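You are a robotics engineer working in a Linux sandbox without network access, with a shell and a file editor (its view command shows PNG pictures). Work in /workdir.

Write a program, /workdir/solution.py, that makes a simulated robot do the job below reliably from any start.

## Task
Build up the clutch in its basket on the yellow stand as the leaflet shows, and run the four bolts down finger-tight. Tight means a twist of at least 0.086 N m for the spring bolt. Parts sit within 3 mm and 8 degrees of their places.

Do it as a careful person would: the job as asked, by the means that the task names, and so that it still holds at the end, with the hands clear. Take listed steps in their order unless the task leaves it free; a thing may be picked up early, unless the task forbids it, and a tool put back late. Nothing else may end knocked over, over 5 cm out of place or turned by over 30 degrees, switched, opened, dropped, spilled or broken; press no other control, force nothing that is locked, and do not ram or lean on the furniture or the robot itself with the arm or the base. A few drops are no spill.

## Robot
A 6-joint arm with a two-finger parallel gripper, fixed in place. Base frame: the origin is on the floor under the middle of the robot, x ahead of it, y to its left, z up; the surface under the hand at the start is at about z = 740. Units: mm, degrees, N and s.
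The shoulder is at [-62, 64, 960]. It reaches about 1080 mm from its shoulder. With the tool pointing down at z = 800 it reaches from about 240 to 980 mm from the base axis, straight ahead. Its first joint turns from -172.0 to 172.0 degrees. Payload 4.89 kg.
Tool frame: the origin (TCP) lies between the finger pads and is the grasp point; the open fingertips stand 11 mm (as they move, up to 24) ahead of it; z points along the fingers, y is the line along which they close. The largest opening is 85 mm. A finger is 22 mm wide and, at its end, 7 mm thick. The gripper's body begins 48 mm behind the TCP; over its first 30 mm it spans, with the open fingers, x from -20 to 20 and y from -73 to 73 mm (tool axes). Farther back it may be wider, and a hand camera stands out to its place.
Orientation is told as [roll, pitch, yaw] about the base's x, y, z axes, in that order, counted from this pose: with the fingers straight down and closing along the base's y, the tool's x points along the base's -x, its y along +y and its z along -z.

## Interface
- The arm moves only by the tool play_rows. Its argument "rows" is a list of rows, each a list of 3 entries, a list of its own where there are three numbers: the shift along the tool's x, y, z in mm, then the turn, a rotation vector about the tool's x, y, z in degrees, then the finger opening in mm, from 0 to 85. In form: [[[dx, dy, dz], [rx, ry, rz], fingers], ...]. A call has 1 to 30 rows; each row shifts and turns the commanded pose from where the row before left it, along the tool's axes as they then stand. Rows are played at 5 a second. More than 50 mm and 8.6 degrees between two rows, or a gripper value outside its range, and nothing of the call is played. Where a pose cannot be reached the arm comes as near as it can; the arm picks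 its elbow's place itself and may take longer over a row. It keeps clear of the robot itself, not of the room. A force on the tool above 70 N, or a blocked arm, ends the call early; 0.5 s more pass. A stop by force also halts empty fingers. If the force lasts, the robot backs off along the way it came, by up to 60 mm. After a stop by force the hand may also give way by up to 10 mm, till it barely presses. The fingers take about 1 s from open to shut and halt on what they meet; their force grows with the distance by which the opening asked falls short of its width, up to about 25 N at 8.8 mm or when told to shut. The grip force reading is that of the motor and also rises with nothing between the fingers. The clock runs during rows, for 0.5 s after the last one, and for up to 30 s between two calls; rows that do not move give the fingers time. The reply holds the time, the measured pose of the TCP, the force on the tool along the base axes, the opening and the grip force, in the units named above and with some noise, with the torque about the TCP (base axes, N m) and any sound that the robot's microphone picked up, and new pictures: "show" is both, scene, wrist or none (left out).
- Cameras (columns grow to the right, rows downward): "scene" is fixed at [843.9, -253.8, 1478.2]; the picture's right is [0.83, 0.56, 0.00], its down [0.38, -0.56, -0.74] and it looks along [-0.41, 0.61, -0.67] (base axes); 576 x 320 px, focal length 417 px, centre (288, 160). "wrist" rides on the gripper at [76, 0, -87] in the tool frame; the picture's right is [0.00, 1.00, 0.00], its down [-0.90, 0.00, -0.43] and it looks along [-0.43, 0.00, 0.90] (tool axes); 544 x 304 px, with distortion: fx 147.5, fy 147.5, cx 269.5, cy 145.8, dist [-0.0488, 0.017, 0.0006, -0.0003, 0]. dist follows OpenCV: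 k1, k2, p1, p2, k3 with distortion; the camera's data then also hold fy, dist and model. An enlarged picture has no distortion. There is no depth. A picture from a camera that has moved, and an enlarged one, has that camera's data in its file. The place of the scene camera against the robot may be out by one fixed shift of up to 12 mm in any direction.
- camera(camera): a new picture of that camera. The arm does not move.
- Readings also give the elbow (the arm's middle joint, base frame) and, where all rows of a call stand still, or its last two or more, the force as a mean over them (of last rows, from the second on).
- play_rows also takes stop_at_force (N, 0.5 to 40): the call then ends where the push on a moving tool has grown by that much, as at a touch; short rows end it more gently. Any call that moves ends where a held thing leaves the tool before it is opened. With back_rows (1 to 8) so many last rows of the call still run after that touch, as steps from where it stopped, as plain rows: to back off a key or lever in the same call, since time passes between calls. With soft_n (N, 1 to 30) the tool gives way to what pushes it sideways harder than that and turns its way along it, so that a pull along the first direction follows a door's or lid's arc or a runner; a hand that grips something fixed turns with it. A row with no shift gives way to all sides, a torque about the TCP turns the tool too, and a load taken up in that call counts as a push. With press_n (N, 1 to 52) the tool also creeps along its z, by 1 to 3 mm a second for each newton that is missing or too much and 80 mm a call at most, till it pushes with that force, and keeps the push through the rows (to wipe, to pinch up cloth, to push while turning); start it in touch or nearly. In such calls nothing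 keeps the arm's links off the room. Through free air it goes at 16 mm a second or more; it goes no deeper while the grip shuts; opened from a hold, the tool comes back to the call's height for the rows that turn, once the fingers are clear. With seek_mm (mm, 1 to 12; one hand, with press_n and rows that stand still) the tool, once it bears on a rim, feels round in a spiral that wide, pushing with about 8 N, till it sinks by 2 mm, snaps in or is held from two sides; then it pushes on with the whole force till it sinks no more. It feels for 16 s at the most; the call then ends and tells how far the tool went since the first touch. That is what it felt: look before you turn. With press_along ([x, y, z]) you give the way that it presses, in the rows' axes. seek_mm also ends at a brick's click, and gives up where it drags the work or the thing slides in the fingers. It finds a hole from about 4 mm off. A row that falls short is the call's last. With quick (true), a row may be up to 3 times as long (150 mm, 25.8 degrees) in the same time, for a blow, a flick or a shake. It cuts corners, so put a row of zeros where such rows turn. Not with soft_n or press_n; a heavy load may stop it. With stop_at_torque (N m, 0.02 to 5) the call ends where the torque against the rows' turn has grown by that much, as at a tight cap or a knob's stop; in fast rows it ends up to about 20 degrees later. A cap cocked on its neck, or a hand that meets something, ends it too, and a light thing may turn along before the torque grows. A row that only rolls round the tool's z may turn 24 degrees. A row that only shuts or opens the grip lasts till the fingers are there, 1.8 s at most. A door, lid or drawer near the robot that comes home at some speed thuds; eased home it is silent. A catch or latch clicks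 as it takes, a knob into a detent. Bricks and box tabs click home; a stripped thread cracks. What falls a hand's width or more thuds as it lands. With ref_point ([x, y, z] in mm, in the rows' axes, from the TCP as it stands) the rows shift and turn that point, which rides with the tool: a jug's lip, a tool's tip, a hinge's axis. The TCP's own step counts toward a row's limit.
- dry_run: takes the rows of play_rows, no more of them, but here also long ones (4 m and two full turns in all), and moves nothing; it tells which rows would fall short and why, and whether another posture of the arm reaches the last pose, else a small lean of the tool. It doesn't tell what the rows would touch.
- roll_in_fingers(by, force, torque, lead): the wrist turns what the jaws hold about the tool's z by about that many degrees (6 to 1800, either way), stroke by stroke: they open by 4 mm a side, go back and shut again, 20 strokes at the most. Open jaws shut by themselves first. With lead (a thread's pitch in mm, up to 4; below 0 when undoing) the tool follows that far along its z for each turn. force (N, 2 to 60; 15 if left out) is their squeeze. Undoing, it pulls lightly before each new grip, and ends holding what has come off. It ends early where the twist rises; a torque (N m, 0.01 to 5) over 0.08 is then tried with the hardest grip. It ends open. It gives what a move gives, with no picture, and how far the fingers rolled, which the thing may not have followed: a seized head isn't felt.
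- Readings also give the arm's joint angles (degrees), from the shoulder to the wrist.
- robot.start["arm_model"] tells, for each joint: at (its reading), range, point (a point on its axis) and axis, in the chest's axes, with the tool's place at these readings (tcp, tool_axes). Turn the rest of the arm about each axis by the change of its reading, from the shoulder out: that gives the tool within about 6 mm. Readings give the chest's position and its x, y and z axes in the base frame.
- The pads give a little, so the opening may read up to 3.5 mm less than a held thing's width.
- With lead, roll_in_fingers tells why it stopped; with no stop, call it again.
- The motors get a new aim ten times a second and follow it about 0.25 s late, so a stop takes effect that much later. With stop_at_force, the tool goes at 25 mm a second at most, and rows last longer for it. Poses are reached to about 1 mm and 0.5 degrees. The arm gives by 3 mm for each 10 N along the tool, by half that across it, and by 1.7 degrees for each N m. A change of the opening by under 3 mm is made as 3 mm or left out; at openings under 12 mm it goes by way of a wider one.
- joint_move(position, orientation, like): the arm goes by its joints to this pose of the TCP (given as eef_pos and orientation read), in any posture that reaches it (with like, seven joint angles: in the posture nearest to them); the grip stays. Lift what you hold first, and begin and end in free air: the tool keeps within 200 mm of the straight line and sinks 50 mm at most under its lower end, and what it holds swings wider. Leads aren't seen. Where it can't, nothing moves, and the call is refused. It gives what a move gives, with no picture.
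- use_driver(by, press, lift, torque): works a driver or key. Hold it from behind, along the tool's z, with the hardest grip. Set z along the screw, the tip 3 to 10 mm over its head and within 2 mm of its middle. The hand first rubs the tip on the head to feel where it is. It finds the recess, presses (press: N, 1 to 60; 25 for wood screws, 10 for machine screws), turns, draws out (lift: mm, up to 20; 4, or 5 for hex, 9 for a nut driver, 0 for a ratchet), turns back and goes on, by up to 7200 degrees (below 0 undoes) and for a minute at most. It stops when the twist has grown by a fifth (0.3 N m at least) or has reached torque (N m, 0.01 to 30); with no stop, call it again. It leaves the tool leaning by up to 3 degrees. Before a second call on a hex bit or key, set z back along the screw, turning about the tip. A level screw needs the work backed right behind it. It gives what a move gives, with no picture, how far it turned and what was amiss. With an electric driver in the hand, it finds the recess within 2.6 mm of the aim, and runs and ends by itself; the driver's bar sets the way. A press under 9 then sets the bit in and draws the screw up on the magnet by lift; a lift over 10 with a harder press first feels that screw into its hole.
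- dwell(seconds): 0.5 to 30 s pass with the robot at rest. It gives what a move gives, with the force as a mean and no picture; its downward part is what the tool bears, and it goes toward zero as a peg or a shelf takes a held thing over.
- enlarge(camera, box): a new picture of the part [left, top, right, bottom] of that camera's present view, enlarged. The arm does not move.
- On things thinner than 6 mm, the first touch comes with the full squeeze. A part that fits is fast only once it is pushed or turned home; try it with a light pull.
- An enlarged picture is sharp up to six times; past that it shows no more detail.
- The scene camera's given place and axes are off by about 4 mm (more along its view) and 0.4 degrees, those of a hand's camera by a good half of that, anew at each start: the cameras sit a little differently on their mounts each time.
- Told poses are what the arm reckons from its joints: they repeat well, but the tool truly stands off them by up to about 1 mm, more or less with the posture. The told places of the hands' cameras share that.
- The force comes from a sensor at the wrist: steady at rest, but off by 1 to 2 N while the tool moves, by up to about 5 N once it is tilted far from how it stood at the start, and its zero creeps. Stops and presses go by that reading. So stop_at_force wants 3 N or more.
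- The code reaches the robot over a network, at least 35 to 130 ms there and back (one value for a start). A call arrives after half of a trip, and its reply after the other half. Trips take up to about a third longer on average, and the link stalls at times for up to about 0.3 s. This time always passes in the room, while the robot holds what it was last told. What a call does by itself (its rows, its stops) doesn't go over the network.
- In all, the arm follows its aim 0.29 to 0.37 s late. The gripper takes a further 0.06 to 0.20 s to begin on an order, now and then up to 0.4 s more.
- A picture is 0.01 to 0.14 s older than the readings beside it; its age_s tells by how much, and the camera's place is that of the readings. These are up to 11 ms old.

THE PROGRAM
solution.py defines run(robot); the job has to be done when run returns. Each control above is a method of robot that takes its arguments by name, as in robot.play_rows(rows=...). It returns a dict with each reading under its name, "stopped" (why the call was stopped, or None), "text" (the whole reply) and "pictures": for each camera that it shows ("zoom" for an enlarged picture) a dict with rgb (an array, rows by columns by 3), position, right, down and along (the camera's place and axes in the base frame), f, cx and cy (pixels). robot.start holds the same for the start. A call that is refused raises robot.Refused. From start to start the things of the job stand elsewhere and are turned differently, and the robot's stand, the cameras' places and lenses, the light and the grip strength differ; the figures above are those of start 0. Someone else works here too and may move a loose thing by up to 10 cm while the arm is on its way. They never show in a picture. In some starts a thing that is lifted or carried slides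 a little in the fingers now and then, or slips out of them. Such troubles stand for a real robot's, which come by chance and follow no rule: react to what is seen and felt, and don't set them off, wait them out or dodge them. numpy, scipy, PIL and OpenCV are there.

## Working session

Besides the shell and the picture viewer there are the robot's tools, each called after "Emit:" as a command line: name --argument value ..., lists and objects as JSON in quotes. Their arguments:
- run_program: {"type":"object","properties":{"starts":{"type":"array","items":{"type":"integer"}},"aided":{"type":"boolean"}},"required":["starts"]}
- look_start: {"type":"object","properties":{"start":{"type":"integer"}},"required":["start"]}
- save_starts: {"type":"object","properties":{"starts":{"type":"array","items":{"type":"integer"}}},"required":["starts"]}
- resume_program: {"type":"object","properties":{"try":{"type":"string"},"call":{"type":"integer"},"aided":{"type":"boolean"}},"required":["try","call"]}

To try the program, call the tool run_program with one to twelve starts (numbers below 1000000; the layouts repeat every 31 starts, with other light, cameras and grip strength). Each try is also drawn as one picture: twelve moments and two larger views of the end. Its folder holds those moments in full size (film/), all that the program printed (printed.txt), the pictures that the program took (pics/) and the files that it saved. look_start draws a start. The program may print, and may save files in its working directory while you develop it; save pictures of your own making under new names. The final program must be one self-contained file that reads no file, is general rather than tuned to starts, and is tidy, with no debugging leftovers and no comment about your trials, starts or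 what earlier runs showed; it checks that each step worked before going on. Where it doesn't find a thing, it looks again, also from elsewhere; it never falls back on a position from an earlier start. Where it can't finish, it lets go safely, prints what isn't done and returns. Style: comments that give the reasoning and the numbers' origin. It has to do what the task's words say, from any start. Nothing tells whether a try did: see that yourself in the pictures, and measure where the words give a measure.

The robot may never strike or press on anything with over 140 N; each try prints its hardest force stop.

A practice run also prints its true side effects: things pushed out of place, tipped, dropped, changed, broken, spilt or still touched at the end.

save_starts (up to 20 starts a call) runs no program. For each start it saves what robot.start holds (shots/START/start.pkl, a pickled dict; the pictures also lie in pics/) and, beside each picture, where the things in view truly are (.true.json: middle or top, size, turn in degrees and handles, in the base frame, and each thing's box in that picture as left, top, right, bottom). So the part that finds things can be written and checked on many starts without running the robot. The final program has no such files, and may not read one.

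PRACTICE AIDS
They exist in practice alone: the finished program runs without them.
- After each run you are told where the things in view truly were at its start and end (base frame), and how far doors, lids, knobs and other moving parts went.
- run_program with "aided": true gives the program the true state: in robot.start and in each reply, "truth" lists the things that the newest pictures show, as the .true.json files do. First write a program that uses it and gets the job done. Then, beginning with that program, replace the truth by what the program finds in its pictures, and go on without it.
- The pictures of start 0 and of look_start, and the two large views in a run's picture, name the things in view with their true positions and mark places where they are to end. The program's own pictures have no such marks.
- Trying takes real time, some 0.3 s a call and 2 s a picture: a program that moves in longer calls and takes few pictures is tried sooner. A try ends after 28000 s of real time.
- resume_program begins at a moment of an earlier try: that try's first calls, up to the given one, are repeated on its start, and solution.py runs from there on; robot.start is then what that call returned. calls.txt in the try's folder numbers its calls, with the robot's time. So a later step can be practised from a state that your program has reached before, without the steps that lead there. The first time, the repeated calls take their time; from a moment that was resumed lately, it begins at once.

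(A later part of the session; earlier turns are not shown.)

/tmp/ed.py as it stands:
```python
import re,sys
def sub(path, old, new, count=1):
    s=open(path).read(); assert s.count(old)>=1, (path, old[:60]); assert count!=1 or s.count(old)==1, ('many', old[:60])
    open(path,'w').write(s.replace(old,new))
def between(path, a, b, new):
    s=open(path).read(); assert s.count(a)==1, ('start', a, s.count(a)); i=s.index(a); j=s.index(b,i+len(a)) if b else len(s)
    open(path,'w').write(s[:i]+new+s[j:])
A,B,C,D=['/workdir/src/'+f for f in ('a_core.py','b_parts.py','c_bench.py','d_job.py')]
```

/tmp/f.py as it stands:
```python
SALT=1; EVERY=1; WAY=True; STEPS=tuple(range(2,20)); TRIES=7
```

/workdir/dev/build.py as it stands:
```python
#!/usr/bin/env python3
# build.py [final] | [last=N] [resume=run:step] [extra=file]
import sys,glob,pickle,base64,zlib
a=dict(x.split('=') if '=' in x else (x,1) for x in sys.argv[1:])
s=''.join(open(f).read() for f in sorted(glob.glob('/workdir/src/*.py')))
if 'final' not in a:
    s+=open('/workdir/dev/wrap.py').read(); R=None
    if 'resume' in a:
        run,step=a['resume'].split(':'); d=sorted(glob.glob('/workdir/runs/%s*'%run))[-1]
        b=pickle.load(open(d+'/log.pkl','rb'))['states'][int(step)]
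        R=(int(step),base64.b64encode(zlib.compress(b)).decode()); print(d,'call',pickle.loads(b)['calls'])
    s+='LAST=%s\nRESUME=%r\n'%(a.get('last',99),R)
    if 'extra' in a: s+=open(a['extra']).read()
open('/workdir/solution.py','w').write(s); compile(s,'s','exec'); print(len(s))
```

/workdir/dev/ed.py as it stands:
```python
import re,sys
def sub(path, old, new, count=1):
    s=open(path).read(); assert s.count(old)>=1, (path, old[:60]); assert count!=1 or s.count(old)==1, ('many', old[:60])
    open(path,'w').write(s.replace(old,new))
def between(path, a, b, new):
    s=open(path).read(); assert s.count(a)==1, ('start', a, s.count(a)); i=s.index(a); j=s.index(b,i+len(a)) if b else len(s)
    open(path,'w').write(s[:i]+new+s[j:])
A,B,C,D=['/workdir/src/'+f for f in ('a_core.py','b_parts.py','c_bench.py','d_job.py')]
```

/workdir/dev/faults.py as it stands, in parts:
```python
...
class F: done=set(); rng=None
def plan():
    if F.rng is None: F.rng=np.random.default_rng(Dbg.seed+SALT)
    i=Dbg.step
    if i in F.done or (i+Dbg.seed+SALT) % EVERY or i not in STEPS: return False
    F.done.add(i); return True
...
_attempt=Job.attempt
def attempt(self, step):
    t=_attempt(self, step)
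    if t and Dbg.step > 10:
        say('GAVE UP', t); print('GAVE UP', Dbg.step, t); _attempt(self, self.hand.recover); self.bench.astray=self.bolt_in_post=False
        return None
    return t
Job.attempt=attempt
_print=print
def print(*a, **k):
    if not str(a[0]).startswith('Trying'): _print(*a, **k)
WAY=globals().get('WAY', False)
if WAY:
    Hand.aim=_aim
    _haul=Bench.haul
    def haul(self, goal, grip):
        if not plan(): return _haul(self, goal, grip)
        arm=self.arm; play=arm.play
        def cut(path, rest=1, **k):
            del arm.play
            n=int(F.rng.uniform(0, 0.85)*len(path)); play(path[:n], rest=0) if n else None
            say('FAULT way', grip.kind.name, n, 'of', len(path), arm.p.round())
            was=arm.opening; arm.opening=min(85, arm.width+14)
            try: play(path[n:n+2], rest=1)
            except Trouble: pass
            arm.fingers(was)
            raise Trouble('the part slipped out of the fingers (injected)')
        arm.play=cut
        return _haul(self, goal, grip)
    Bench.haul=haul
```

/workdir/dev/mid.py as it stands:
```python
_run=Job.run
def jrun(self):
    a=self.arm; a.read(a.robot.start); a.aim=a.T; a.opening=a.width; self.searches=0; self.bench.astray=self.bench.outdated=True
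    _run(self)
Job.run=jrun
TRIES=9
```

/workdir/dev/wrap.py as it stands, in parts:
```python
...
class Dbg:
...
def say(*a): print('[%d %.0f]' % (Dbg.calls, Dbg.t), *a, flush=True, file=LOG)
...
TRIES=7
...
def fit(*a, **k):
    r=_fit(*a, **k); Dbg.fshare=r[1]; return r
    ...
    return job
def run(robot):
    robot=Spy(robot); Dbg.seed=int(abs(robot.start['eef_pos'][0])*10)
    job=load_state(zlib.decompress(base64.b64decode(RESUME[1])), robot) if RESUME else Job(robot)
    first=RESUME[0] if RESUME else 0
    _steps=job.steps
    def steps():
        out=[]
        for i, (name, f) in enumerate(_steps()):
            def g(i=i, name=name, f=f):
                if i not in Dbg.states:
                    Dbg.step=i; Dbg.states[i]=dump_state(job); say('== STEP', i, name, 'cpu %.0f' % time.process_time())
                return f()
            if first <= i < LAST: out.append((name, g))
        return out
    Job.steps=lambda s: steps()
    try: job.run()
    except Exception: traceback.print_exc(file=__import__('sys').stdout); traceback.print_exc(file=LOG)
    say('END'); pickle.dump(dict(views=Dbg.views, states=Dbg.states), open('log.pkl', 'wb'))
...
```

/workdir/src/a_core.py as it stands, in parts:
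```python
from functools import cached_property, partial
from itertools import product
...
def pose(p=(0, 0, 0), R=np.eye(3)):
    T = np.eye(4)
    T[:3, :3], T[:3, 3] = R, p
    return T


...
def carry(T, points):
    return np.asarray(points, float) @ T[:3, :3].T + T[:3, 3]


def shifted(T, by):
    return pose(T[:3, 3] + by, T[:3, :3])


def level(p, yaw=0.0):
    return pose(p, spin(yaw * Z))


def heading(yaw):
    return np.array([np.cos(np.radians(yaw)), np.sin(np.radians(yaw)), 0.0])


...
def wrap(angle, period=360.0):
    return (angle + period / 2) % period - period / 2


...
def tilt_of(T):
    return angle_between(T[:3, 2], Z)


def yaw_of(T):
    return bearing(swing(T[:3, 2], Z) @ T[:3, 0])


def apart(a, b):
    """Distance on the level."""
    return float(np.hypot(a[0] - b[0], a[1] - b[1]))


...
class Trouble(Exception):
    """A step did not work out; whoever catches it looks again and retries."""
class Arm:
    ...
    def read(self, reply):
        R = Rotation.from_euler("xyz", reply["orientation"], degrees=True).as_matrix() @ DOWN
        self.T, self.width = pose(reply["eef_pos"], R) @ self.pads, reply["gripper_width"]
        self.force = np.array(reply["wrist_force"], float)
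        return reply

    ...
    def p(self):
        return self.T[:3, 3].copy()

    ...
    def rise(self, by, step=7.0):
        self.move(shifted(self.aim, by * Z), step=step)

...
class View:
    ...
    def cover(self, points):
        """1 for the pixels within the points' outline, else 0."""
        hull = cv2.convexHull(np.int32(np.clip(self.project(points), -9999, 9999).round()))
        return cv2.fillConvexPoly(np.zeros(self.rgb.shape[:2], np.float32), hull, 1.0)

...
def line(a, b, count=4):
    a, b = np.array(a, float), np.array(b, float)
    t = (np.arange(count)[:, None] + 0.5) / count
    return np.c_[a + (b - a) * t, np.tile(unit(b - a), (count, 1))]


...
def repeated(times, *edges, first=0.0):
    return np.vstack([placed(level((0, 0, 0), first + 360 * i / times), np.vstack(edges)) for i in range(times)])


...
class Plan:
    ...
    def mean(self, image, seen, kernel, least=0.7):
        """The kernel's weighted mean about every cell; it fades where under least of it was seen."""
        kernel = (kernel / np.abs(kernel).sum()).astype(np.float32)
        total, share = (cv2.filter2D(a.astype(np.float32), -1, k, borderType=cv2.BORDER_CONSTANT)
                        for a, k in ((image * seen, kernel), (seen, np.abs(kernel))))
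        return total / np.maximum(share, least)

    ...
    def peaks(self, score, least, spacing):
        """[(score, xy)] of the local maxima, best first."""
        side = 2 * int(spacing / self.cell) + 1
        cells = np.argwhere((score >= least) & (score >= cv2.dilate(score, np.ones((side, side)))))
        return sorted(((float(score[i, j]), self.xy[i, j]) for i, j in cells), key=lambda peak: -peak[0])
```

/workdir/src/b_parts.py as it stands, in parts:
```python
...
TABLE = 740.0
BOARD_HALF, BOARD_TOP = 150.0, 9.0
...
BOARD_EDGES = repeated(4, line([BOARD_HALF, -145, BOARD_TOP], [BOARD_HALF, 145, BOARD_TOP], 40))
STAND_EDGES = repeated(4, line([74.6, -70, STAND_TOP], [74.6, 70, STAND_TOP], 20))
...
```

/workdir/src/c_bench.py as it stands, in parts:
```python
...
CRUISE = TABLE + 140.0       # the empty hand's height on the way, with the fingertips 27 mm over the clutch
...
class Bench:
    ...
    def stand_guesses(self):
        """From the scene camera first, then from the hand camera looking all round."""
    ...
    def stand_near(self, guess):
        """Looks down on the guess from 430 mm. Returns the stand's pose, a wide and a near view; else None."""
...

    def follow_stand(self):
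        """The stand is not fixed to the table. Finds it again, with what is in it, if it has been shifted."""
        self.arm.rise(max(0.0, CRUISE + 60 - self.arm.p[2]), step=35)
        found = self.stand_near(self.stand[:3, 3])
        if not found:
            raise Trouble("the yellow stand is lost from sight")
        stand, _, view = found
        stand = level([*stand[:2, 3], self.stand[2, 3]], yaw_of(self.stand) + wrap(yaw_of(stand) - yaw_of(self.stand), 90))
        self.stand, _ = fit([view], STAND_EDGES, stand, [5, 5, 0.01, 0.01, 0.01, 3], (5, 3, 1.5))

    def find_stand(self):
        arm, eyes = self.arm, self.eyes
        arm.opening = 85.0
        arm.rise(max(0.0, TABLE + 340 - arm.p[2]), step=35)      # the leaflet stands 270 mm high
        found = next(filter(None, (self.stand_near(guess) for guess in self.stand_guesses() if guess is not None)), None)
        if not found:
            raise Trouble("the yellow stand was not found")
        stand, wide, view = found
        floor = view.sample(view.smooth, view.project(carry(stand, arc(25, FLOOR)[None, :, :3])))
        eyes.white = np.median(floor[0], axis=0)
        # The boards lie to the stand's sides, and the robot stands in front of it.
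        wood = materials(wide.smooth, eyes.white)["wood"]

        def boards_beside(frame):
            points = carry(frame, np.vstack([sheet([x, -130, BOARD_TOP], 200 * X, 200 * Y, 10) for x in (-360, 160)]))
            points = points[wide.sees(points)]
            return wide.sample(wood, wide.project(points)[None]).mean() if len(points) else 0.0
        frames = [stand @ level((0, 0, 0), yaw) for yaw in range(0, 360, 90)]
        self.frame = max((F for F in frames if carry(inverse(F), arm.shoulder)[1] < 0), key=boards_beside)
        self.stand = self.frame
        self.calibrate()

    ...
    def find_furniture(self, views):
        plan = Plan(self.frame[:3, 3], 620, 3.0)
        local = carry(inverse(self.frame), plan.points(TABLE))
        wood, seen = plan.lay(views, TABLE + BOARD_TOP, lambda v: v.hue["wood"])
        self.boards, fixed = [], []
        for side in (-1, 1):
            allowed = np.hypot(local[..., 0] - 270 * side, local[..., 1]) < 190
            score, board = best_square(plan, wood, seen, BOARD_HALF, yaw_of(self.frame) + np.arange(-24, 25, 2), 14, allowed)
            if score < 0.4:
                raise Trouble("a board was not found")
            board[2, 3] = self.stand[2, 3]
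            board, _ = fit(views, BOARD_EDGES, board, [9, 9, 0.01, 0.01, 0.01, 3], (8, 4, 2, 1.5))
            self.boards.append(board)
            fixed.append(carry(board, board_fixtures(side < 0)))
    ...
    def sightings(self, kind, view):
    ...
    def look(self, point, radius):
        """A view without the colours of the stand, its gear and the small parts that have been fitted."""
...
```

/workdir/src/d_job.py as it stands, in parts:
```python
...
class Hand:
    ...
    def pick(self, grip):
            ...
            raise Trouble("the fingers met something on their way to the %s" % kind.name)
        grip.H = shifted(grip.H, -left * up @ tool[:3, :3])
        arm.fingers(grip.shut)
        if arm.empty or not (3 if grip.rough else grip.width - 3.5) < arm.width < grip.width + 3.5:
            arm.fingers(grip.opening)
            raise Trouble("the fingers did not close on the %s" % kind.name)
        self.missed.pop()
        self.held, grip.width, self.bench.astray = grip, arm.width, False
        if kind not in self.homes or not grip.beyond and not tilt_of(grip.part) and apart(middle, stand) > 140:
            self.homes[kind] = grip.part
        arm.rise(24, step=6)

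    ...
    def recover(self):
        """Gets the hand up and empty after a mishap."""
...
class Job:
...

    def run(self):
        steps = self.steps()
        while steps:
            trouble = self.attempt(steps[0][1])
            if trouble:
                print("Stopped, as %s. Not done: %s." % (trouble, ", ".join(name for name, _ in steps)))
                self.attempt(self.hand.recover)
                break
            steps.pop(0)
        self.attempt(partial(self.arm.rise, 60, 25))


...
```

Emit:
resume_program --try "019_start18" --call 816 --aided true

```text
start 18: the program ran to its end; ended at 2360 s after 140 calls; force stops 0; side effects: cl bolt0 is still touched; picture: runs/026_start18/film.png
truly, at the start (base frame, mm): clutch basket middle [372.0, 377.0, 766.0], turned -6.0 degrees; thrust washer middle [108.0, 340.0, 758.0], turned 0.0 degrees; clutch hub middle [210.0, 212.0, 772.0], turned -16.0 degrees; friction plate middle [33.0, 265.0, 758.0], turned 0.0 degrees; steel plate middle [739.0, 270.0, 758.0], turned 6.0 degrees; friction plate middle [33.0, 415.0, 758.0], turned 0.0 degrees; steel plate middle [725.0, 420.0, 758.0], turned 6.0 degrees; friction plate middle [183.0, 415.0, 758.0], turned 0.0 degrees; pressure plate middle [575.0, 405.0, 760.0], turned 6.0 degrees; lifter pin middle [658.0, 257.0, 756.0], turned -64.0 degrees; clutch spring middle [633.0, 308.0, 761.0], turned 6.0 degrees; clutch spring middle [526.0, 210.0, 761.0], turned 107.0 degrees; clutch spring middle [344.0, 211.0, 752.0], turned 141.0 degrees; clutch spring middle [609.0, 258.0, 761.0], turned 151.0 degrees; spring bolt middle [718.0, 190.0, 751.0], turned -71.0 degrees; spring bolt middle [585.0, 304.0, 764.0], turned 6.0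 degrees
truly, at the end (base frame, mm): clutch basket middle [372.0, 377.0, 766.0], turned -6.0 degrees; clutch hub middle [373.0, 377.0, 791.0], turned -6.0 degrees; friction plate middle [372.0, 377.0, 778.0], turned 84.0 degrees; friction plate middle [372.0, 377.0, 783.0], turned -5.0 degrees; friction plate middle [372.0, 377.0, 773.0], turned -6.0 degrees; pressure plate middle [372.0, 377.0, 796.0], turned -6.0 degrees; lifter pin middle [658.0, 257.0, 756.0], turned -63.0 degrees; clutch spring middle [389.0, 357.0, 805.0], turned -49.0 degrees; clutch spring middle [356.0, 396.0, 805.0], turned 50.0 degrees; clutch spring middle [352.0, 360.0, 805.0], turned 176.0 degrees; clutch spring middle [392.0, 393.0, 805.0], turned 175.0 degrees; spring bolt middle [359.0, 286.0, 773.0], turned -139.0 degrees; spring bolt middle [393.0, 393.0, 816.0], turned 73.0 degrees; spring bolt middle [356.0, 397.0, 816.0], turned -113.0 degrees; spring bolt middle [352.0, 361.0, 816.0], turned -62.0 degrees; parts board middle [108.0, 340.0, 750.0], turned 0.0 degrees
Trying again: no bolt is where one was seen.
Trying again: no bolt is where one was seen.
Trying again: no bolt is in sight.
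Trying again: no bolt is where one was seen.
Traceback (most recent call last):
  File "solution.py", line 2117, in run
    try: job.run()
         ~~~~~~~^^
  File "solution.py", line 2126, in jrun
    _run(self)
    ~~~~^^^^^^
  File "solution.py", line 1996, in run
    trouble = self.attempt(steps[0][1])
  File "solution.py", line 1988, in attempt
    return step()
  File "solution.py", line 2113, in g
    return f()
  File "solution.py", line 1939, in fit_bolt
    if not self.bolt_in_post and self.fetch(BOLT, loose):
                                 ~~~~~~~~~~^^^^^^^^^^^^^
  File "solution.py", line 1852, in fetch
    hand.set_down()
    ~~~~~~~~~~~~~^^
  File "solution.py", line 2046, in g
    r=f(self, *a, **k)
  File "solution.py", line 1676, in set_down
    hover = shifted(self.resting_place(), HOVER * Z)
                    ~~~~~~~~~~~~~~~~~~^^
  File "solution.py", line 1655, in resting_place
    - 4 * alike(tool, self.rested, 40), tool))
                      ^^^^^^^^^^^
AttributeError: 'Hand' object has no attribute 'rested'
```

```bash
cd /workdir; grep -E "PUSHED|locate|grip|picked|STOP" runs/026_start18/log.txt | cut -c1-130 | tail -9; sed -i 's/self.searches=0;/self.searches=0; self.hand.rested=[];/' dev/mid.py; python3 dev/build.py last=3 resume=023_start2:2 extra=dev/mid.py
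```

```text
[735 2120]  locate bolt [285. 329.] -> [283.1 312.8 766.7] y1.9 t144.5 mid [286.2 319.5 756.3] 0.11 TRUE [323.0, 319.0, 765.0] y-1
[781 2194]  locate bolt [-74. 481.] -> [-89.1 476.2 740.7] y13.3 t64.3 mid [-84.1 486.6 746.2] 0.16 TRUE [323.0, 319.0, 765.0] y-1
[790 2231]  PUSHED 67 from [403. 309. 790.] to [322. 431. 790.] ended [321. 431. 880.]
[797 2262]  PUSHED 67 from [342. 444. 790.] to [422. 322. 790.] ended [422. 321. 880.]
[804 2293]  PUSHED 67 from [407. 300. 783.] to [316. 438. 783.] ended [315. 437. 880.]
[811 2324]  PUSHED 67 from [337. 453. 783.] to [429. 315. 783.] ended [428. 313. 880.]
[823 2340]  locate bolt [356. 288.] -> [367.2 277.3 754.3] y13.5 t110.9 mid [359.3 286.2 749.8] 0.61 TRUE [359.0, 286.0, 750.0] y-
[823 2340]  grip yaw -48 lean -10 w6.0 seat False merit -2.2 H [ 2.3  0.  18.3] askew 121
[831 2360]  picked w5.5
/workdir/runs/023_start2 call 31
618994
```

Emit:
resume_program --try "023_start2" --call 55 --aided true

```text
start 2: the program ran to its end; ended at 395 s after 80 calls; force stops 0; side effects: none; picture: runs/027_start2/film.png
truly, at the start (base frame, mm): clutch basket middle [416.0, 506.0, 766.0], turned -87.0 degrees; thrust washer middle [158.0, 440.0, 758.0], turned 0.0 degrees; clutch hub middle [293.0, 318.0, 772.0], turned 4.0 degrees; friction plate middle [83.0, 365.0, 758.0], turned 0.0 degrees; steel plate middle [757.0, 365.0, 758.0], turned 0.0 degrees; friction plate middle [83.0, 515.0, 758.0], turned 0.0 degrees; steel plate middle [757.0, 515.0, 758.0], turned 0.0 degrees; friction plate middle [233.0, 515.0, 758.0], turned 0.0 degrees; pressure plate middle [607.0, 515.0, 760.0], turned 0.0 degrees; lifter pin middle [662.0, 294.0, 760.0], turned 80.0 degrees; clutch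 spring middle [659.0, 332.0, 761.0], turned 135.0 degrees; clutch spring middle [533.0, 280.0, 752.0], turned -112.0 degrees; clutch spring middle [387.0, 360.0, 752.0], turned -59.0 degrees; clutch spring middle [623.0, 281.0, 752.0], turned -11.0 degrees; spring bolt middle [655.0, 365.0, 764.0], turned 0.0 degrees; spring bolt middle [607.0, 413.0, 764.0], turned 0.0 degrees
truly, at the end (base frame, mm): clutch basket middle [415.0, 505.0, 766.0], turned -86.0 degrees; thrust washer middle [416.0, 505.0, 767.0], turned 77.0 degrees; clutch hub middle [293.0, 318.0, 772.0], turned 4.0 degrees; friction plate middle [83.0, 365.0, 758.0], turned 0.0 degrees; steel plate middle [757.0, 365.0, 758.0], turned 0.0 degrees; friction plate middle [83.0, 515.0, 758.0], turned 0.0 degrees; steel plate middle [757.0, 515.0, 758.0], turned 0.0 degrees; friction plate middle [233.0, 515.0, 758.0], turned 0.0 degrees; pressure plate middle [607.0, 515.0, 760.0], turned 0.0 degrees; lifter pin middle [662.0, 294.0, 760.0], turned 80.0 degrees; clutch spring middle [659.0, 332.0, 761.0], turned 135.0 degrees; clutch spring middle [533.0, 280.0, 752.0], turned -112.0 degrees; clutch spring middle [387.0, 360.0, 752.0], turned -59.0 degrees; clutch spring middle [623.0, 281.0, 752.0], turned -11.0 degrees; spring bolt middle [655.0, 365.0, 764.0], turned 0.0 degrees; spring bolt middle [607.0, 413.0, 764.0], turned 0.0 degrees
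Trying again: no thrust washer is where one was seen.
```

```bash
cd /workdir; grep -v "survey" runs/027_start2/log.txt | sed -E 's/ mid \[[^]]*\]//; s/ z\[.*//; s/\| last.*//' | cut -c1-130
```

```text
[31 0] == STEP 2 fit the thrust washer cpu 0
[37 126]  widelocate thrust washer [416. 505.] -> [371.7 629.2 777.2] y0.1 t3.9 0.51 TRUE [357.0, 491.0, 781.0] y44.0 t75
[37 126]  searched clutch thrust washer None TRUE [357.0, 491.0, 781.0] y44.0 t75
[55 186]  locate thrust washer [291. 318.] -> [295.3 318.6 753.3] y-0.2 t21.6 0.35 TRUE [357.0, 491.0, 781.0] y44.0 t75
[55 186] TROUBLE no thrust washer is where one was seen 
[75 249]  locate thrust washer [375. 485.] -> [359.3 489.2 780.4] y5.9 t72.1 0.58 TRUE [357.0, 491.0, 781.0] y44.0 t75
[75 249]  grip yaw -225 lean 42 w34.2 seat False merit -1.0 H [ 1.6 -0.5 19.4] askew 109
[82 298]  picked w3.7
[85 310]    feel True went 8.8 of 21.0 [ 0.8 -0.8 -0.2]
[87 313]  set down [688.8 444.4 782.9] lean 42
[93 324]  locate thrust washer [689. 444.] -> [707.9 424.4 748.6] y0.2 t0.8 0.85 TRUE [707.0, 425.0, 750.0] y-16.0 t180
[93 324]  grip yaw -45 lean -0 w38.0 seat True merit -4.0 H [ 0.   0.  23.2] askew 0
[99 369]  picked w37.5
[101 374]   in hand moved [ 1.44 -0.16  0.22] [ 0.2 -0.4  0. ] share 0.92 at [414.  502.4 811.4] TRUE [414.0, 504.0, 811.0] y76.0 
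[101 374]   aim off [-0.19 -1.01  0.  ] share 0.62
[104 380]    feel True went 28.0 of 32.2 [0.4 1.  0.5]
[104 380]  inserted left 0.2
[110 392]  confirmed thrust washer [415.9 504.4 766.3] y2.5 t0.2 0.86 off [-0.1 -0.8  0.5] TRUE [416.0, 505.0, 767.0] y77.0 t180
[111 394] END
```

```bash
cd /workdir; grep -c FOLLOWED runs/0*/log.txt | grep -v ":0"; grep -h "has moved" runs/0*/log.txt | sed -E 's/.*TROUBLE //; s/\|.*//' | sort | uniq -c; awk 'length>120{print FILENAME": "FNR": "$0}' src/*.py; python3 - <<'P'
import ast,glob,re
s=''.join(open(f).read() for f in sorted(glob.glob('/workdir/src/*.py')))
t=ast.parse(s)
names=set()
for n in ast.walk(t):
    if isinstance(n,(ast.FunctionDef,ast.ClassDef)): names.add(n.name)
    if isinstance(n,ast.Name) and isinstance(n.ctx,ast.Store): names.add(n.id)
    if isinstance(n,ast.Attribute) and isinstance(n.ctx,ast.Store): names.add(n.attr)
print([n for n in names if len(re.findall(r'\b'+n+r'\b',s))<2])
P
python3 -m pyflakes --version 2>&1 | head -1
```

```text
      2 the pressure plate has moved 
      5 the spring has moved 
src/a_core.py: 535:         H = lens @ view.axes @ np.c_[self.cell * self.tipped[:3, :2], carry(self.tipped, [*self.xy[0, 0], z]) - view.eye]
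src/c_bench.py: 31:     points = [BOARD_EDGES[:, :3], repeated(4, line([BOARD_HALF, -150, BOARD_TOP], [BOARD_HALF, 150, BOARD_TOP], 150))[:, :3]]
src/c_bench.py: 199:         stand = level([*stand[:2, 3], self.stand[2, 3]], yaw_of(self.stand) + wrap(yaw_of(stand) - yaw_of(self.stand), 90))
src/c_bench.py: 206:         found = next(filter(None, (self.stand_near(guess) for guess in self.stand_guesses() if guess is not None)), None)
src/c_bench.py: 273:             score, board = best_square(plan, wood, seen, BOARD_HALF, yaw_of(self.frame) + np.arange(-24, 25, 2), 14, allowed)
src/c_bench.py: 292:             score = plan.mean(paper, seen, inside) - plan.mean(paper, seen, (along < 240) & (np.abs(behind) < 12) & ~inside)
src/c_bench.py: 293:             found += [(peak, level([*xy, TABLE], yaw)) for peak, xy in plan.peaks(np.float32(score * allowed), 0.3, 200)[:1]]
src/c_bench.py: 326:                 for sighting in sorted((s for view in views for s in self.sightings(kind, view)), key=lambda s: -s.score):
src/c_bench.py: 399:                 view.hue[kind.hue] *= 1 - view.cover(carry(self.stand @ T, 1.15 * (kind.body - kind.middle) + kind.middle))
src/d_job.py: 163:                 ways = [again @ pose(-20 * Z), shifted(again, 35 * Z), again, shifted(tool, 35 * Z), shifted(tool, 2 * Z)]
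src/d_job.py: 291:         way = [(t, t * turn) for t in np.linspace(0, 1, 12)] + [(1, turn + 3 * np.sin(i * np.pi / 6)) for i in range(13)]
[]
python3.13: No module named pyflakes
```

```bash
cd /workdir; export OMP_NUM_THREADS=1; python3 - <<'P'
exec(open('/workdir/dev/ed.py').read())
sub(A,"from functools import cached_property, partial",'''"""Builds up the clutch on the yellow stand in the leaflet's order: thrust washer, hub, three friction
plates with two steel plates between them, pressure plate, four springs, four bolts, lifter pin.

Everything is found with the hand camera, whose mount is first calibrated on the stand. Each part is
spotted in a survey of the bench, placed by fitting its edges in three close views, and gripped where
a box model of the hand has room. Over the clutch one picture shows both the held part and its seat;
the part is then lowered by feel, and looked at on its seat before the next one is fetched. A step that
goes wrong raises Trouble, and is begun again from a fresh look.

Units are mm, degrees and N. Poses are 4 x 4 matrices in the base frame unless said otherwise.
"""
from functools import cached_property, partial''')
sub(A,"""        H = lens @ view.axes @ np.c_[self.cell * self.tipped[:3, :2], carry(self.tipped, [*self.xy[0, 0], z]) - view.eye]
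""","""        corner = carry(self.tipped, [*self.xy[0, 0], z])
        H = lens @ view.axes @ np.c_[self.cell * self.tipped[:3, :2], corner - view.eye]
""")
sub(C,"""    points = [BOARD_EDGES[:, :3], repeated(4, line([BOARD_HALF, -150, BOARD_TOP], [BOARD_HALF, 150, BOARD_TOP], 150))[:, :3]]
""","""    points = [repeated(4, line([BOARD_HALF, -BOARD_HALF, BOARD_TOP], [BOARD_HALF, BOARD_HALF, BOARD_TOP], 150))[:, :3]]
""")
between(C,"    def follow_stand(self):","    def find_stand(self):",'''    def follow_stand(self):
        """The stand is not fixed to the table. Finds it again, with what is in it, in case it has been shifted."""
        self.arm.rise(max(0.0, CRUISE + 60 - self.arm.p[2]), step=35)
        found = self.stand_near(self.stand[:3, 3])
        if not found:
            raise Trouble("the yellow stand is lost from sight")
        stand, _, view = found
        yaw = yaw_of(self.stand)
        stand = level([*stand[:2, 3], self.stand[2, 3]], yaw + wrap(yaw_of(stand) - yaw, 90))
        stand, share = fit([view], STAND_EDGES, stand, [5, 5, 0.01, 0.01, 0.01, 3], (5, 3, 1.5))
        # From this far one view is good to 2 mm, which is worse than the calibration.
        if share > 0.35 and (apart(stand[:3, 3], self.stand[:3, 3]) > 2.5 or abs(wrap(yaw_of(stand) - yaw)) > 1.5):
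            self.stand = stand

''')
sub(C,"""        found = next(filter(None, (self.stand_near(guess) for guess in self.stand_guesses() if guess is not None)), None)
""","""        looks = (self.stand_near(guess) for guess in self.stand_guesses() if guess is not None)
        found = next(filter(None, looks), None)
""")
sub(C,"""        self.boards, fixed = [], []
""","""        self.boards, fixed, yaws = [], [], yaw_of(self.frame) + np.arange(-30, 31, 2)
""")
sub(C,"BOARD_HALF, yaw_of(self.frame) + np.arange(-24, 25, 2), 14, allowed)","BOARD_HALF, yaws, 14, allowed)")
sub(C,"""            score = plan.mean(paper, seen, inside) - plan.mean(paper, seen, (along < 240) & (np.abs(behind) < 12) & ~inside)
            found += [(peak, level([*xy, TABLE], yaw)) for peak, xy in plan.peaks(np.float32(score * allowed), 0.3, 200)[:1]]
""","""            around = (along < 240) & (np.abs(behind) < 12) & ~inside
            score = allowed * (plan.mean(paper, seen, inside) - plan.mean(paper, seen, around))
            found += [(peak, level([*xy, TABLE], yaw)) for peak, xy in plan.peaks(score, 0.3, 200)[:1]]
""")
sub(C,"""                for sighting in sorted((s for view in views for s in self.sightings(kind, view)), key=lambda s: -s.score):
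""","""                sightings = [s for view in views for s in self.sightings(kind, view)]
                for sighting in sorted(sightings, key=lambda s: -s.score):
""")
sub(C,"""                view.hue[kind.hue] *= 1 - view.cover(carry(self.stand @ T, 1.15 * (kind.body - kind.middle) + kind.middle))
""","""                swollen = kind.middle + 1.15 * (kind.body - kind.middle)
                view.hue[kind.hue] *= 1 - view.cover(carry(self.stand @ T, swollen))
""")
sub(D,"""                ways = [again @ pose(-20 * Z), shifted(again, 35 * Z), again, shifted(tool, 35 * Z), shifted(tool, 2 * Z)]
""","""                ways = [again, again @ pose(-20 * Z), shifted(again, 35 * Z),
                        shifted(tool, 2 * Z), shifted(tool, 35 * Z)]
""")
sub(D,"""        way = [(t, t * turn) for t in np.linspace(0, 1, 12)] + [(1, turn + 3 * np.sin(i * np.pi / 6)) for i in range(13)]
""","""        way = [(t, t * turn) for t in np.linspace(0, 1, 12)]
        way += [(1, turn + 3 * np.sin(i * np.pi / 6)) for i in range(13)]      # a wiggle, for the tabs to drop in
""")
between(D,"    def attempt(self, step):","def run(robot):",'''    def attempt(self, step):
        """Tries a step until it has worked; returns the last trouble if it never does."""
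        trouble = None
        for tries in range(TRIES):
            try:
                if trouble:
                    print("Trying again: %s." % trouble)
                    self.hand.recover()
                if tries % 3 == 2 and self.bench.boards:
                    self.bench.follow_stand()
                return step()
            except Exception as error:      # also a refused call, or a fit that had nothing to go by
                trouble = error
        return trouble

    def leave(self):
        """Lays down whatever is still held, and takes the hand up out of the way."""
        if self.hand.held:
            self.hand.recover()
        self.arm.rise(60, step=25)

    def run(self):
        steps = self.steps()
        for i, (_, step) in enumerate(steps):
            trouble = self.attempt(step)
            if trouble:
                print("Stopped: %s. Not done: %s." % (trouble, ", ".join(name for name, _ in steps[i:])))
                self.attempt(self.hand.recover)
                break
        self.attempt(partial(self.arm.rise, 60, 25))


''')
between(D,"    def leave(self):","    def run(self):","")
sub(D,"""        if tilt < 15: pass""","",0) if 0 else None
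sub(D,"""        if kind not in self.homes or not grip.beyond and not tilt_of(grip.part) and apart(middle, stand) > 140:
""","""        if kind not in self.homes or tilt_of(grip.part) < 1 and not grip.beyond and apart(middle, stand) > 140:
""")
P
cat >> dev/wrap.py <<'P'
_att=Job.attempt
def _attempt2(self, step):
    def g():
        try: return step()
        except Trouble: raise
        except Exception: say('EXCEPTION', traceback.format_exc()[-600:]); raise
    return _att(self, g)
Job.attempt=_attempt2
P
cat >> dev/faults.py <<'P'
SHIFT=globals().get('SHIFT', ())
_fetch=Job.fetch
def fetch(self, kind, seat):
    r=_fetch(self, kind, seat)
    if r and Dbg.step in SHIFT and ('s',Dbg.step) not in F.done:
        F.done.add(('s',Dbg.step)); g=np.random.default_rng(Dbg.seed+Dbg.step); d=heading(g.uniform(0,360))*g.uniform(4,25); y=g.uniform(-6,6)
        self.bench.stand=shifted(self.bench.stand,d)@level((0,0,0),y); say('FAULT stand', d.round(), round(y,1))
    return r
Job.fetch=fetch
P
awk 'length>120{print FILENAME": "FNR": "$0}' src/*.py; echo "SALT=2; EVERY=2; WAY=True; SHIFT=(3,7,12,17); STEPS=tuple(range(2,20)); TRIES=12" > /tmp/f.py; cat /tmp/f.py dev/faults.py > /tmp/fx.py; python3 dev/build.py extra=/tmp/fx.py
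```

```text
117558
```

Emit:
run_program --starts '[11,8,12,15]' --aided true

```text
start 11: the program ran to its end; ended at 2948 s after 1144 calls; force stops 0; side effects: none; picture: runs/028_start11/film.png
truly, at the start (base frame, mm): clutch basket middle [415.0, 464.0, 766.0], turned 6.0 degrees; thrust washer middle [150.0, 437.0, 758.0], turned 2.0 degrees; clutch hub middle [233.0, 311.0, 772.0], turned 25.0 degrees; friction plate middle [78.0, 359.0, 758.0], turned 2.0 degrees; steel plate middle [760.0, 375.0, 758.0], turned 1.0 degrees; friction plate middle [72.0, 509.0, 758.0], turned 2.0 degrees; steel plate middle [758.0, 525.0, 758.0], turned 1.0 degrees; friction plate middle [222.0, 515.0, 758.0], turned 2.0 degrees; pressure plate middle [622.0, 516.0, 760.0], turned 89.0 degrees; lifter pin middle [839.0, 420.0, 751.0], turned 26.0 degrees; clutch spring middle [734.0, 277.0, 748.0], turned -154.0 degrees; clutch spring middle [442.0, 612.0, 752.0], turned -13.0 degrees; clutch spring middle [512.0, 514.0, 748.0], turned -176.0 degrees; clutch spring middle [611.0, 283.0, 752.0], turned -60.0 degrees; spring bolt middle [633.0, 365.0, 759.0], turned -29.0 degrees; spring bolt middle [686.0, 366.0, 759.0], turned -63.0 degrees
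truly, at the end (base frame, mm): clutch basket middle [415.0, 464.0, 766.0], turned 6.0 degrees; friction plate middle [415.0, 464.0, 783.0], turned -83.0 degrees; pressure plate middle [415.0, 464.0, 796.0], turned 97.0 degrees; lifter pin middle [414.0, 464.0, 806.0], turned 59.0 degrees; clutch spring middle [400.0, 444.0, 805.0], turned -172.0 degrees; clutch spring middle [431.0, 485.0, 805.0], turned -6.0 degrees; clutch spring middle [395.0, 480.0, 805.0], turned -176.0 degrees; clutch spring middle [435.0, 449.0, 805.0], turned -108.0 degrees; spring bolt middle [399.0, 444.0, 816.0], turned 48.0 degrees; spring bolt middle [431.0, 485.0, 816.0], turned -155.0 degrees; spring bolt middle [395.0, 480.0, 816.0], turned 66.0 degrees; spring bolt middle [435.0, 448.0, 816.0], turned 125.0 degrees; leaflet middle [395.0, 757.0, 873.0], turned -3.0 degrees; parts board middle [684.0, 449.0, 752.0], turned 1.0 degrees; parts board middle [150.0, 437.0, 750.0], turned 2.0 degrees

start 8: the program ran to its end; ended at 3551 s after 1437 calls; force stops 0; side effects: cl bolt1 on the floor; picture: runs/028_start8/film.png
truly, at the start (base frame, mm): clutch basket middle [46.0, 633.0, 766.0], turned 46.0 degrees; thrust washer middle [-123.0, 417.0, 758.0], turned 37.0 degrees; clutch hub middle [21.0, 409.0, 772.0], turned -43.0 degrees; friction plate middle [-138.0, 312.0, 758.0], turned 37.0 degrees; steel plate middle [356.0, 789.0, 758.0], turned 35.0 degrees; friction plate middle [-228.0, 432.0, 758.0], turned 37.0 degrees; steel plate middle [269.0, 911.0, 758.0], turned 35.0 degrees; friction plate middle [-108.0, 522.0, 758.0], turned 37.0 degrees; pressure plate middle [171.0, 832.0, 760.0], turned 38.0 degrees; lifter pin middle [254.0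, 693.0, 756.0], turned -56.0 degrees; clutch spring middle [429.0, 850.0, 748.0], turned -56.0 degrees; clutch spring middle [150.0, 564.0, 752.0], turned 80.0 degrees; clutch spring middle [133.0, 522.0, 752.0], turned 107.0 degrees; clutch spring middle [328.0, 696.0, 761.0], turned 68.0 degrees; spring bolt middle [259.0, 752.0, 759.0], turned 180.0 degrees; spring bolt middle [321.0, 636.0, 750.0], turned 170.0 degrees
truly, at the end (base frame, mm): clutch basket middle [46.0, 633.0, 766.0], turned 46.0 degrees; clutch hub middle [46.0, 634.0, 791.0], turned -43.0 degrees; friction plate middle [46.0, 634.0, 783.0], turned -43.0 degrees; friction plate middle [46.0, 634.0, 778.0], turned -44.0 degrees; pressure plate middle [45.0, 634.0, 796.0], turned 47.0 degrees; lifter pin middle [45.0, 634.0, 806.0], turned -33.0 degrees; clutch spring middle [44.0, 660.0, 805.0], turned -180.0 degrees; clutch spring middle [71.0, 635.0, 805.0], turned 93.0 degrees; clutch spring middle [46.0, 608.0, 805.0], turned 136.0 degrees; clutch spring middle [19.0, 632.0, 805.0], turned 7.0 degrees; spring bolt middle [45.0, 660.0, 816.0], turned 178.0 degrees; spring bolt middle [20.0, 633.0, 816.0], turned -10.0 degrees; spring bolt middle [46.0, 608.0, 816.0], turned -80.0 degrees; leaflet middle [-162.0, 819.0, 873.0], turned 48.0 degrees; parts board middle [251.0, 807.0, 752.0], turned 35.0 degrees; parts board middle [-124.0, 417.0, 750.0], turned 37.0 degrees
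GAVE UP 18 no bolt is where one was seen

start 12: the program ran to its end; ended at 2868 s after 1094 calls; force stops 0; side effects: none; picture: runs/028_start12/film.png
truly, at the start (base frame, mm): clutch basket middle [57.0, 602.0, 766.0], turned 148.0 degrees; thrust washer middle [-120.0, 398.0, 758.0], turned 45.0 degrees; clutch hub middle [-14.0, 398.0, 772.0], turned 45.0 degrees; friction plate middle [-120.0, 292.0, 758.0], turned 45.0 degrees; steel plate middle [342.0, 810.0, 758.0], turned 48.0 degrees; friction plate middle [-226.0, 398.0, 758.0], turned 45.0 degrees; steel plate middle [232.0, 911.0, 758.0], turned 48.0 degrees; friction plate middle [-120.0, 504.0, 758.0], turned 45.0 degrees; pressure plate middle [151.0, 787.0, 760.0], turned 140.0 degrees; lifter pin middle [329.0, 707.0, 760.0], turned 179.0 degrees; clutch spring middle [401.0, 878.0, 748.0], turned -50.0 degrees; clutch spring middle [196.0, 564.0, 752.0], turned 126.0 degrees; clutch spring middle [270.0, 599.0, 748.0], turned -117.0 degrees; clutch spring middle [401.0, 738.0, 748.0], turned 40.0 degrees; spring bolt middle [274.0, 735.0, 764.0], turned 48.0 degrees; spring bolt middle [206.0, 732.0, 764.0], turned 48.0 degrees
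truly, at the end (base frame, mm): clutch basket middle [57.0, 602.0, 766.0], turned 148.0 degrees; friction plate middle [57.0, 602.0, 783.0], turned -32.0 degrees; friction plate middle [57.0, 602.0, 778.0], turned -77.0 degrees; pressure plate middle [57.0, 601.0, 796.0], turned 148.0 degrees; lifter pin middle [57.0, 601.0, 806.0], turned -174.0 degrees; clutch spring middle [63.0, 576.0, 805.0], turned -62.0 degrees; clutch spring middle [51.0, 626.0, 805.0], turned 170.0 degrees; clutch spring middle [32.0, 596.0, 805.0], turned -132.0 degrees; clutch spring middle [82.0, 607.0, 805.0], turned -35.0 degrees; spring bolt middle [62.0, 576.0, 816.0], turned 54.0 degrees; spring bolt middle [31.0, 596.0, 816.0], turned 168.0 degrees; spring bolt middle [82.0, 607.0, 816.0], turned -64.0 degrees; spring bolt middle [51.0, 627.0, 816.0], turned 116.0 degrees; parts board middle [236.0, 805.0, 752.0], turned 48.0 degrees; leaflet middle [-185.0, 849.0, 873.0], turned 50.0 degrees; parts board middle [-120.0, 398.0, 750.0], turned 45.0 degrees

start 15: the program ran to its end; ended at 3007 s after 1186 calls; force stops 0; side effects: none; picture: runs/028_start15/film.png
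truly, at the start (base frame, mm): clutch basket middle [379.0, 412.0, 766.0], turned 2.0 degrees; thrust washer middle [94.0, 385.0, 758.0], turned 3.0 degrees; clutch hub middle [200.0, 304.0, 772.0], turned -111.0 degrees; friction plate middle [23.0, 306.0, 758.0], turned 3.0 degrees; steel plate middle [707.0, 315.0, 758.0], turned 0.0 degrees; friction plate middle [15.0, 456.0, 758.0], turned 3.0 degrees; steel plate middle [707.0, 465.0, 758.0], turned 0.0 degrees; friction plate middle [165.0, 464.0, 758.0], turned 3.0 degrees; pressure plate middle [557.0, 465.0, 760.0], turned 0.0 degrees; lifter pin middle [786.0, 444.0, 751.0], turned -105.0 degrees; clutch spring middle [613.0, 384.0, 761.0], turned -32.0 degrees; clutch spring middle [503.0, 250.0, 761.0], turned -173.0 degrees; clutch spring middle [493.0, 294.0, 761.0], turned 57.0 degrees; clutch spring middle [556.0, 283.0, 761.0], turned -49.0 degrees; spring bolt middle [605.0, 315.0, 764.0], turned 0.0 degrees; spring bolt middle [749.0, 237.0, 751.0], turned -90.0 degrees
truly, at the end (base frame, mm): clutch basket middle [379.0, 412.0, 766.0], turned 2.0 degrees; clutch hub middle [379.0, 412.0, 791.0], turned -90.0 degrees; friction plate middle [379.0, 412.0, 783.0], turned -87.0 degrees; pressure plate middle [379.0, 412.0, 796.0], turned 1.0 degrees; lifter pin middle [380.0, 412.0, 806.0], turned -132.0 degrees; clutch spring middle [398.0, 394.0, 805.0], turned 16.0 degrees; clutch spring middle [503.0, 250.0, 761.0], turned -173.0 degrees; clutch spring middle [361.0, 430.0, 805.0], turned 8.0 degrees; clutch spring middle [361.0, 393.0, 805.0], turned -85.0 degrees; spring bolt middle [398.0, 430.0, 816.0], turned -14.0 degrees; spring bolt middle [361.0, 394.0, 816.0], turned -22.0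 degrees; spring bolt middle [361.0, 430.0, 816.0], turned -31.0 degrees; spring bolt middle [398.0, 394.0, 816.0], turned -48.0 degrees; leaflet middle [337.0, 675.0, 873.0], turned 4.0 degrees; parts board middle [632.0, 390.0, 752.0], turned 0.0 degrees; parts board middle [94.0, 385.0, 750.0], turned 3.0 degrees
```

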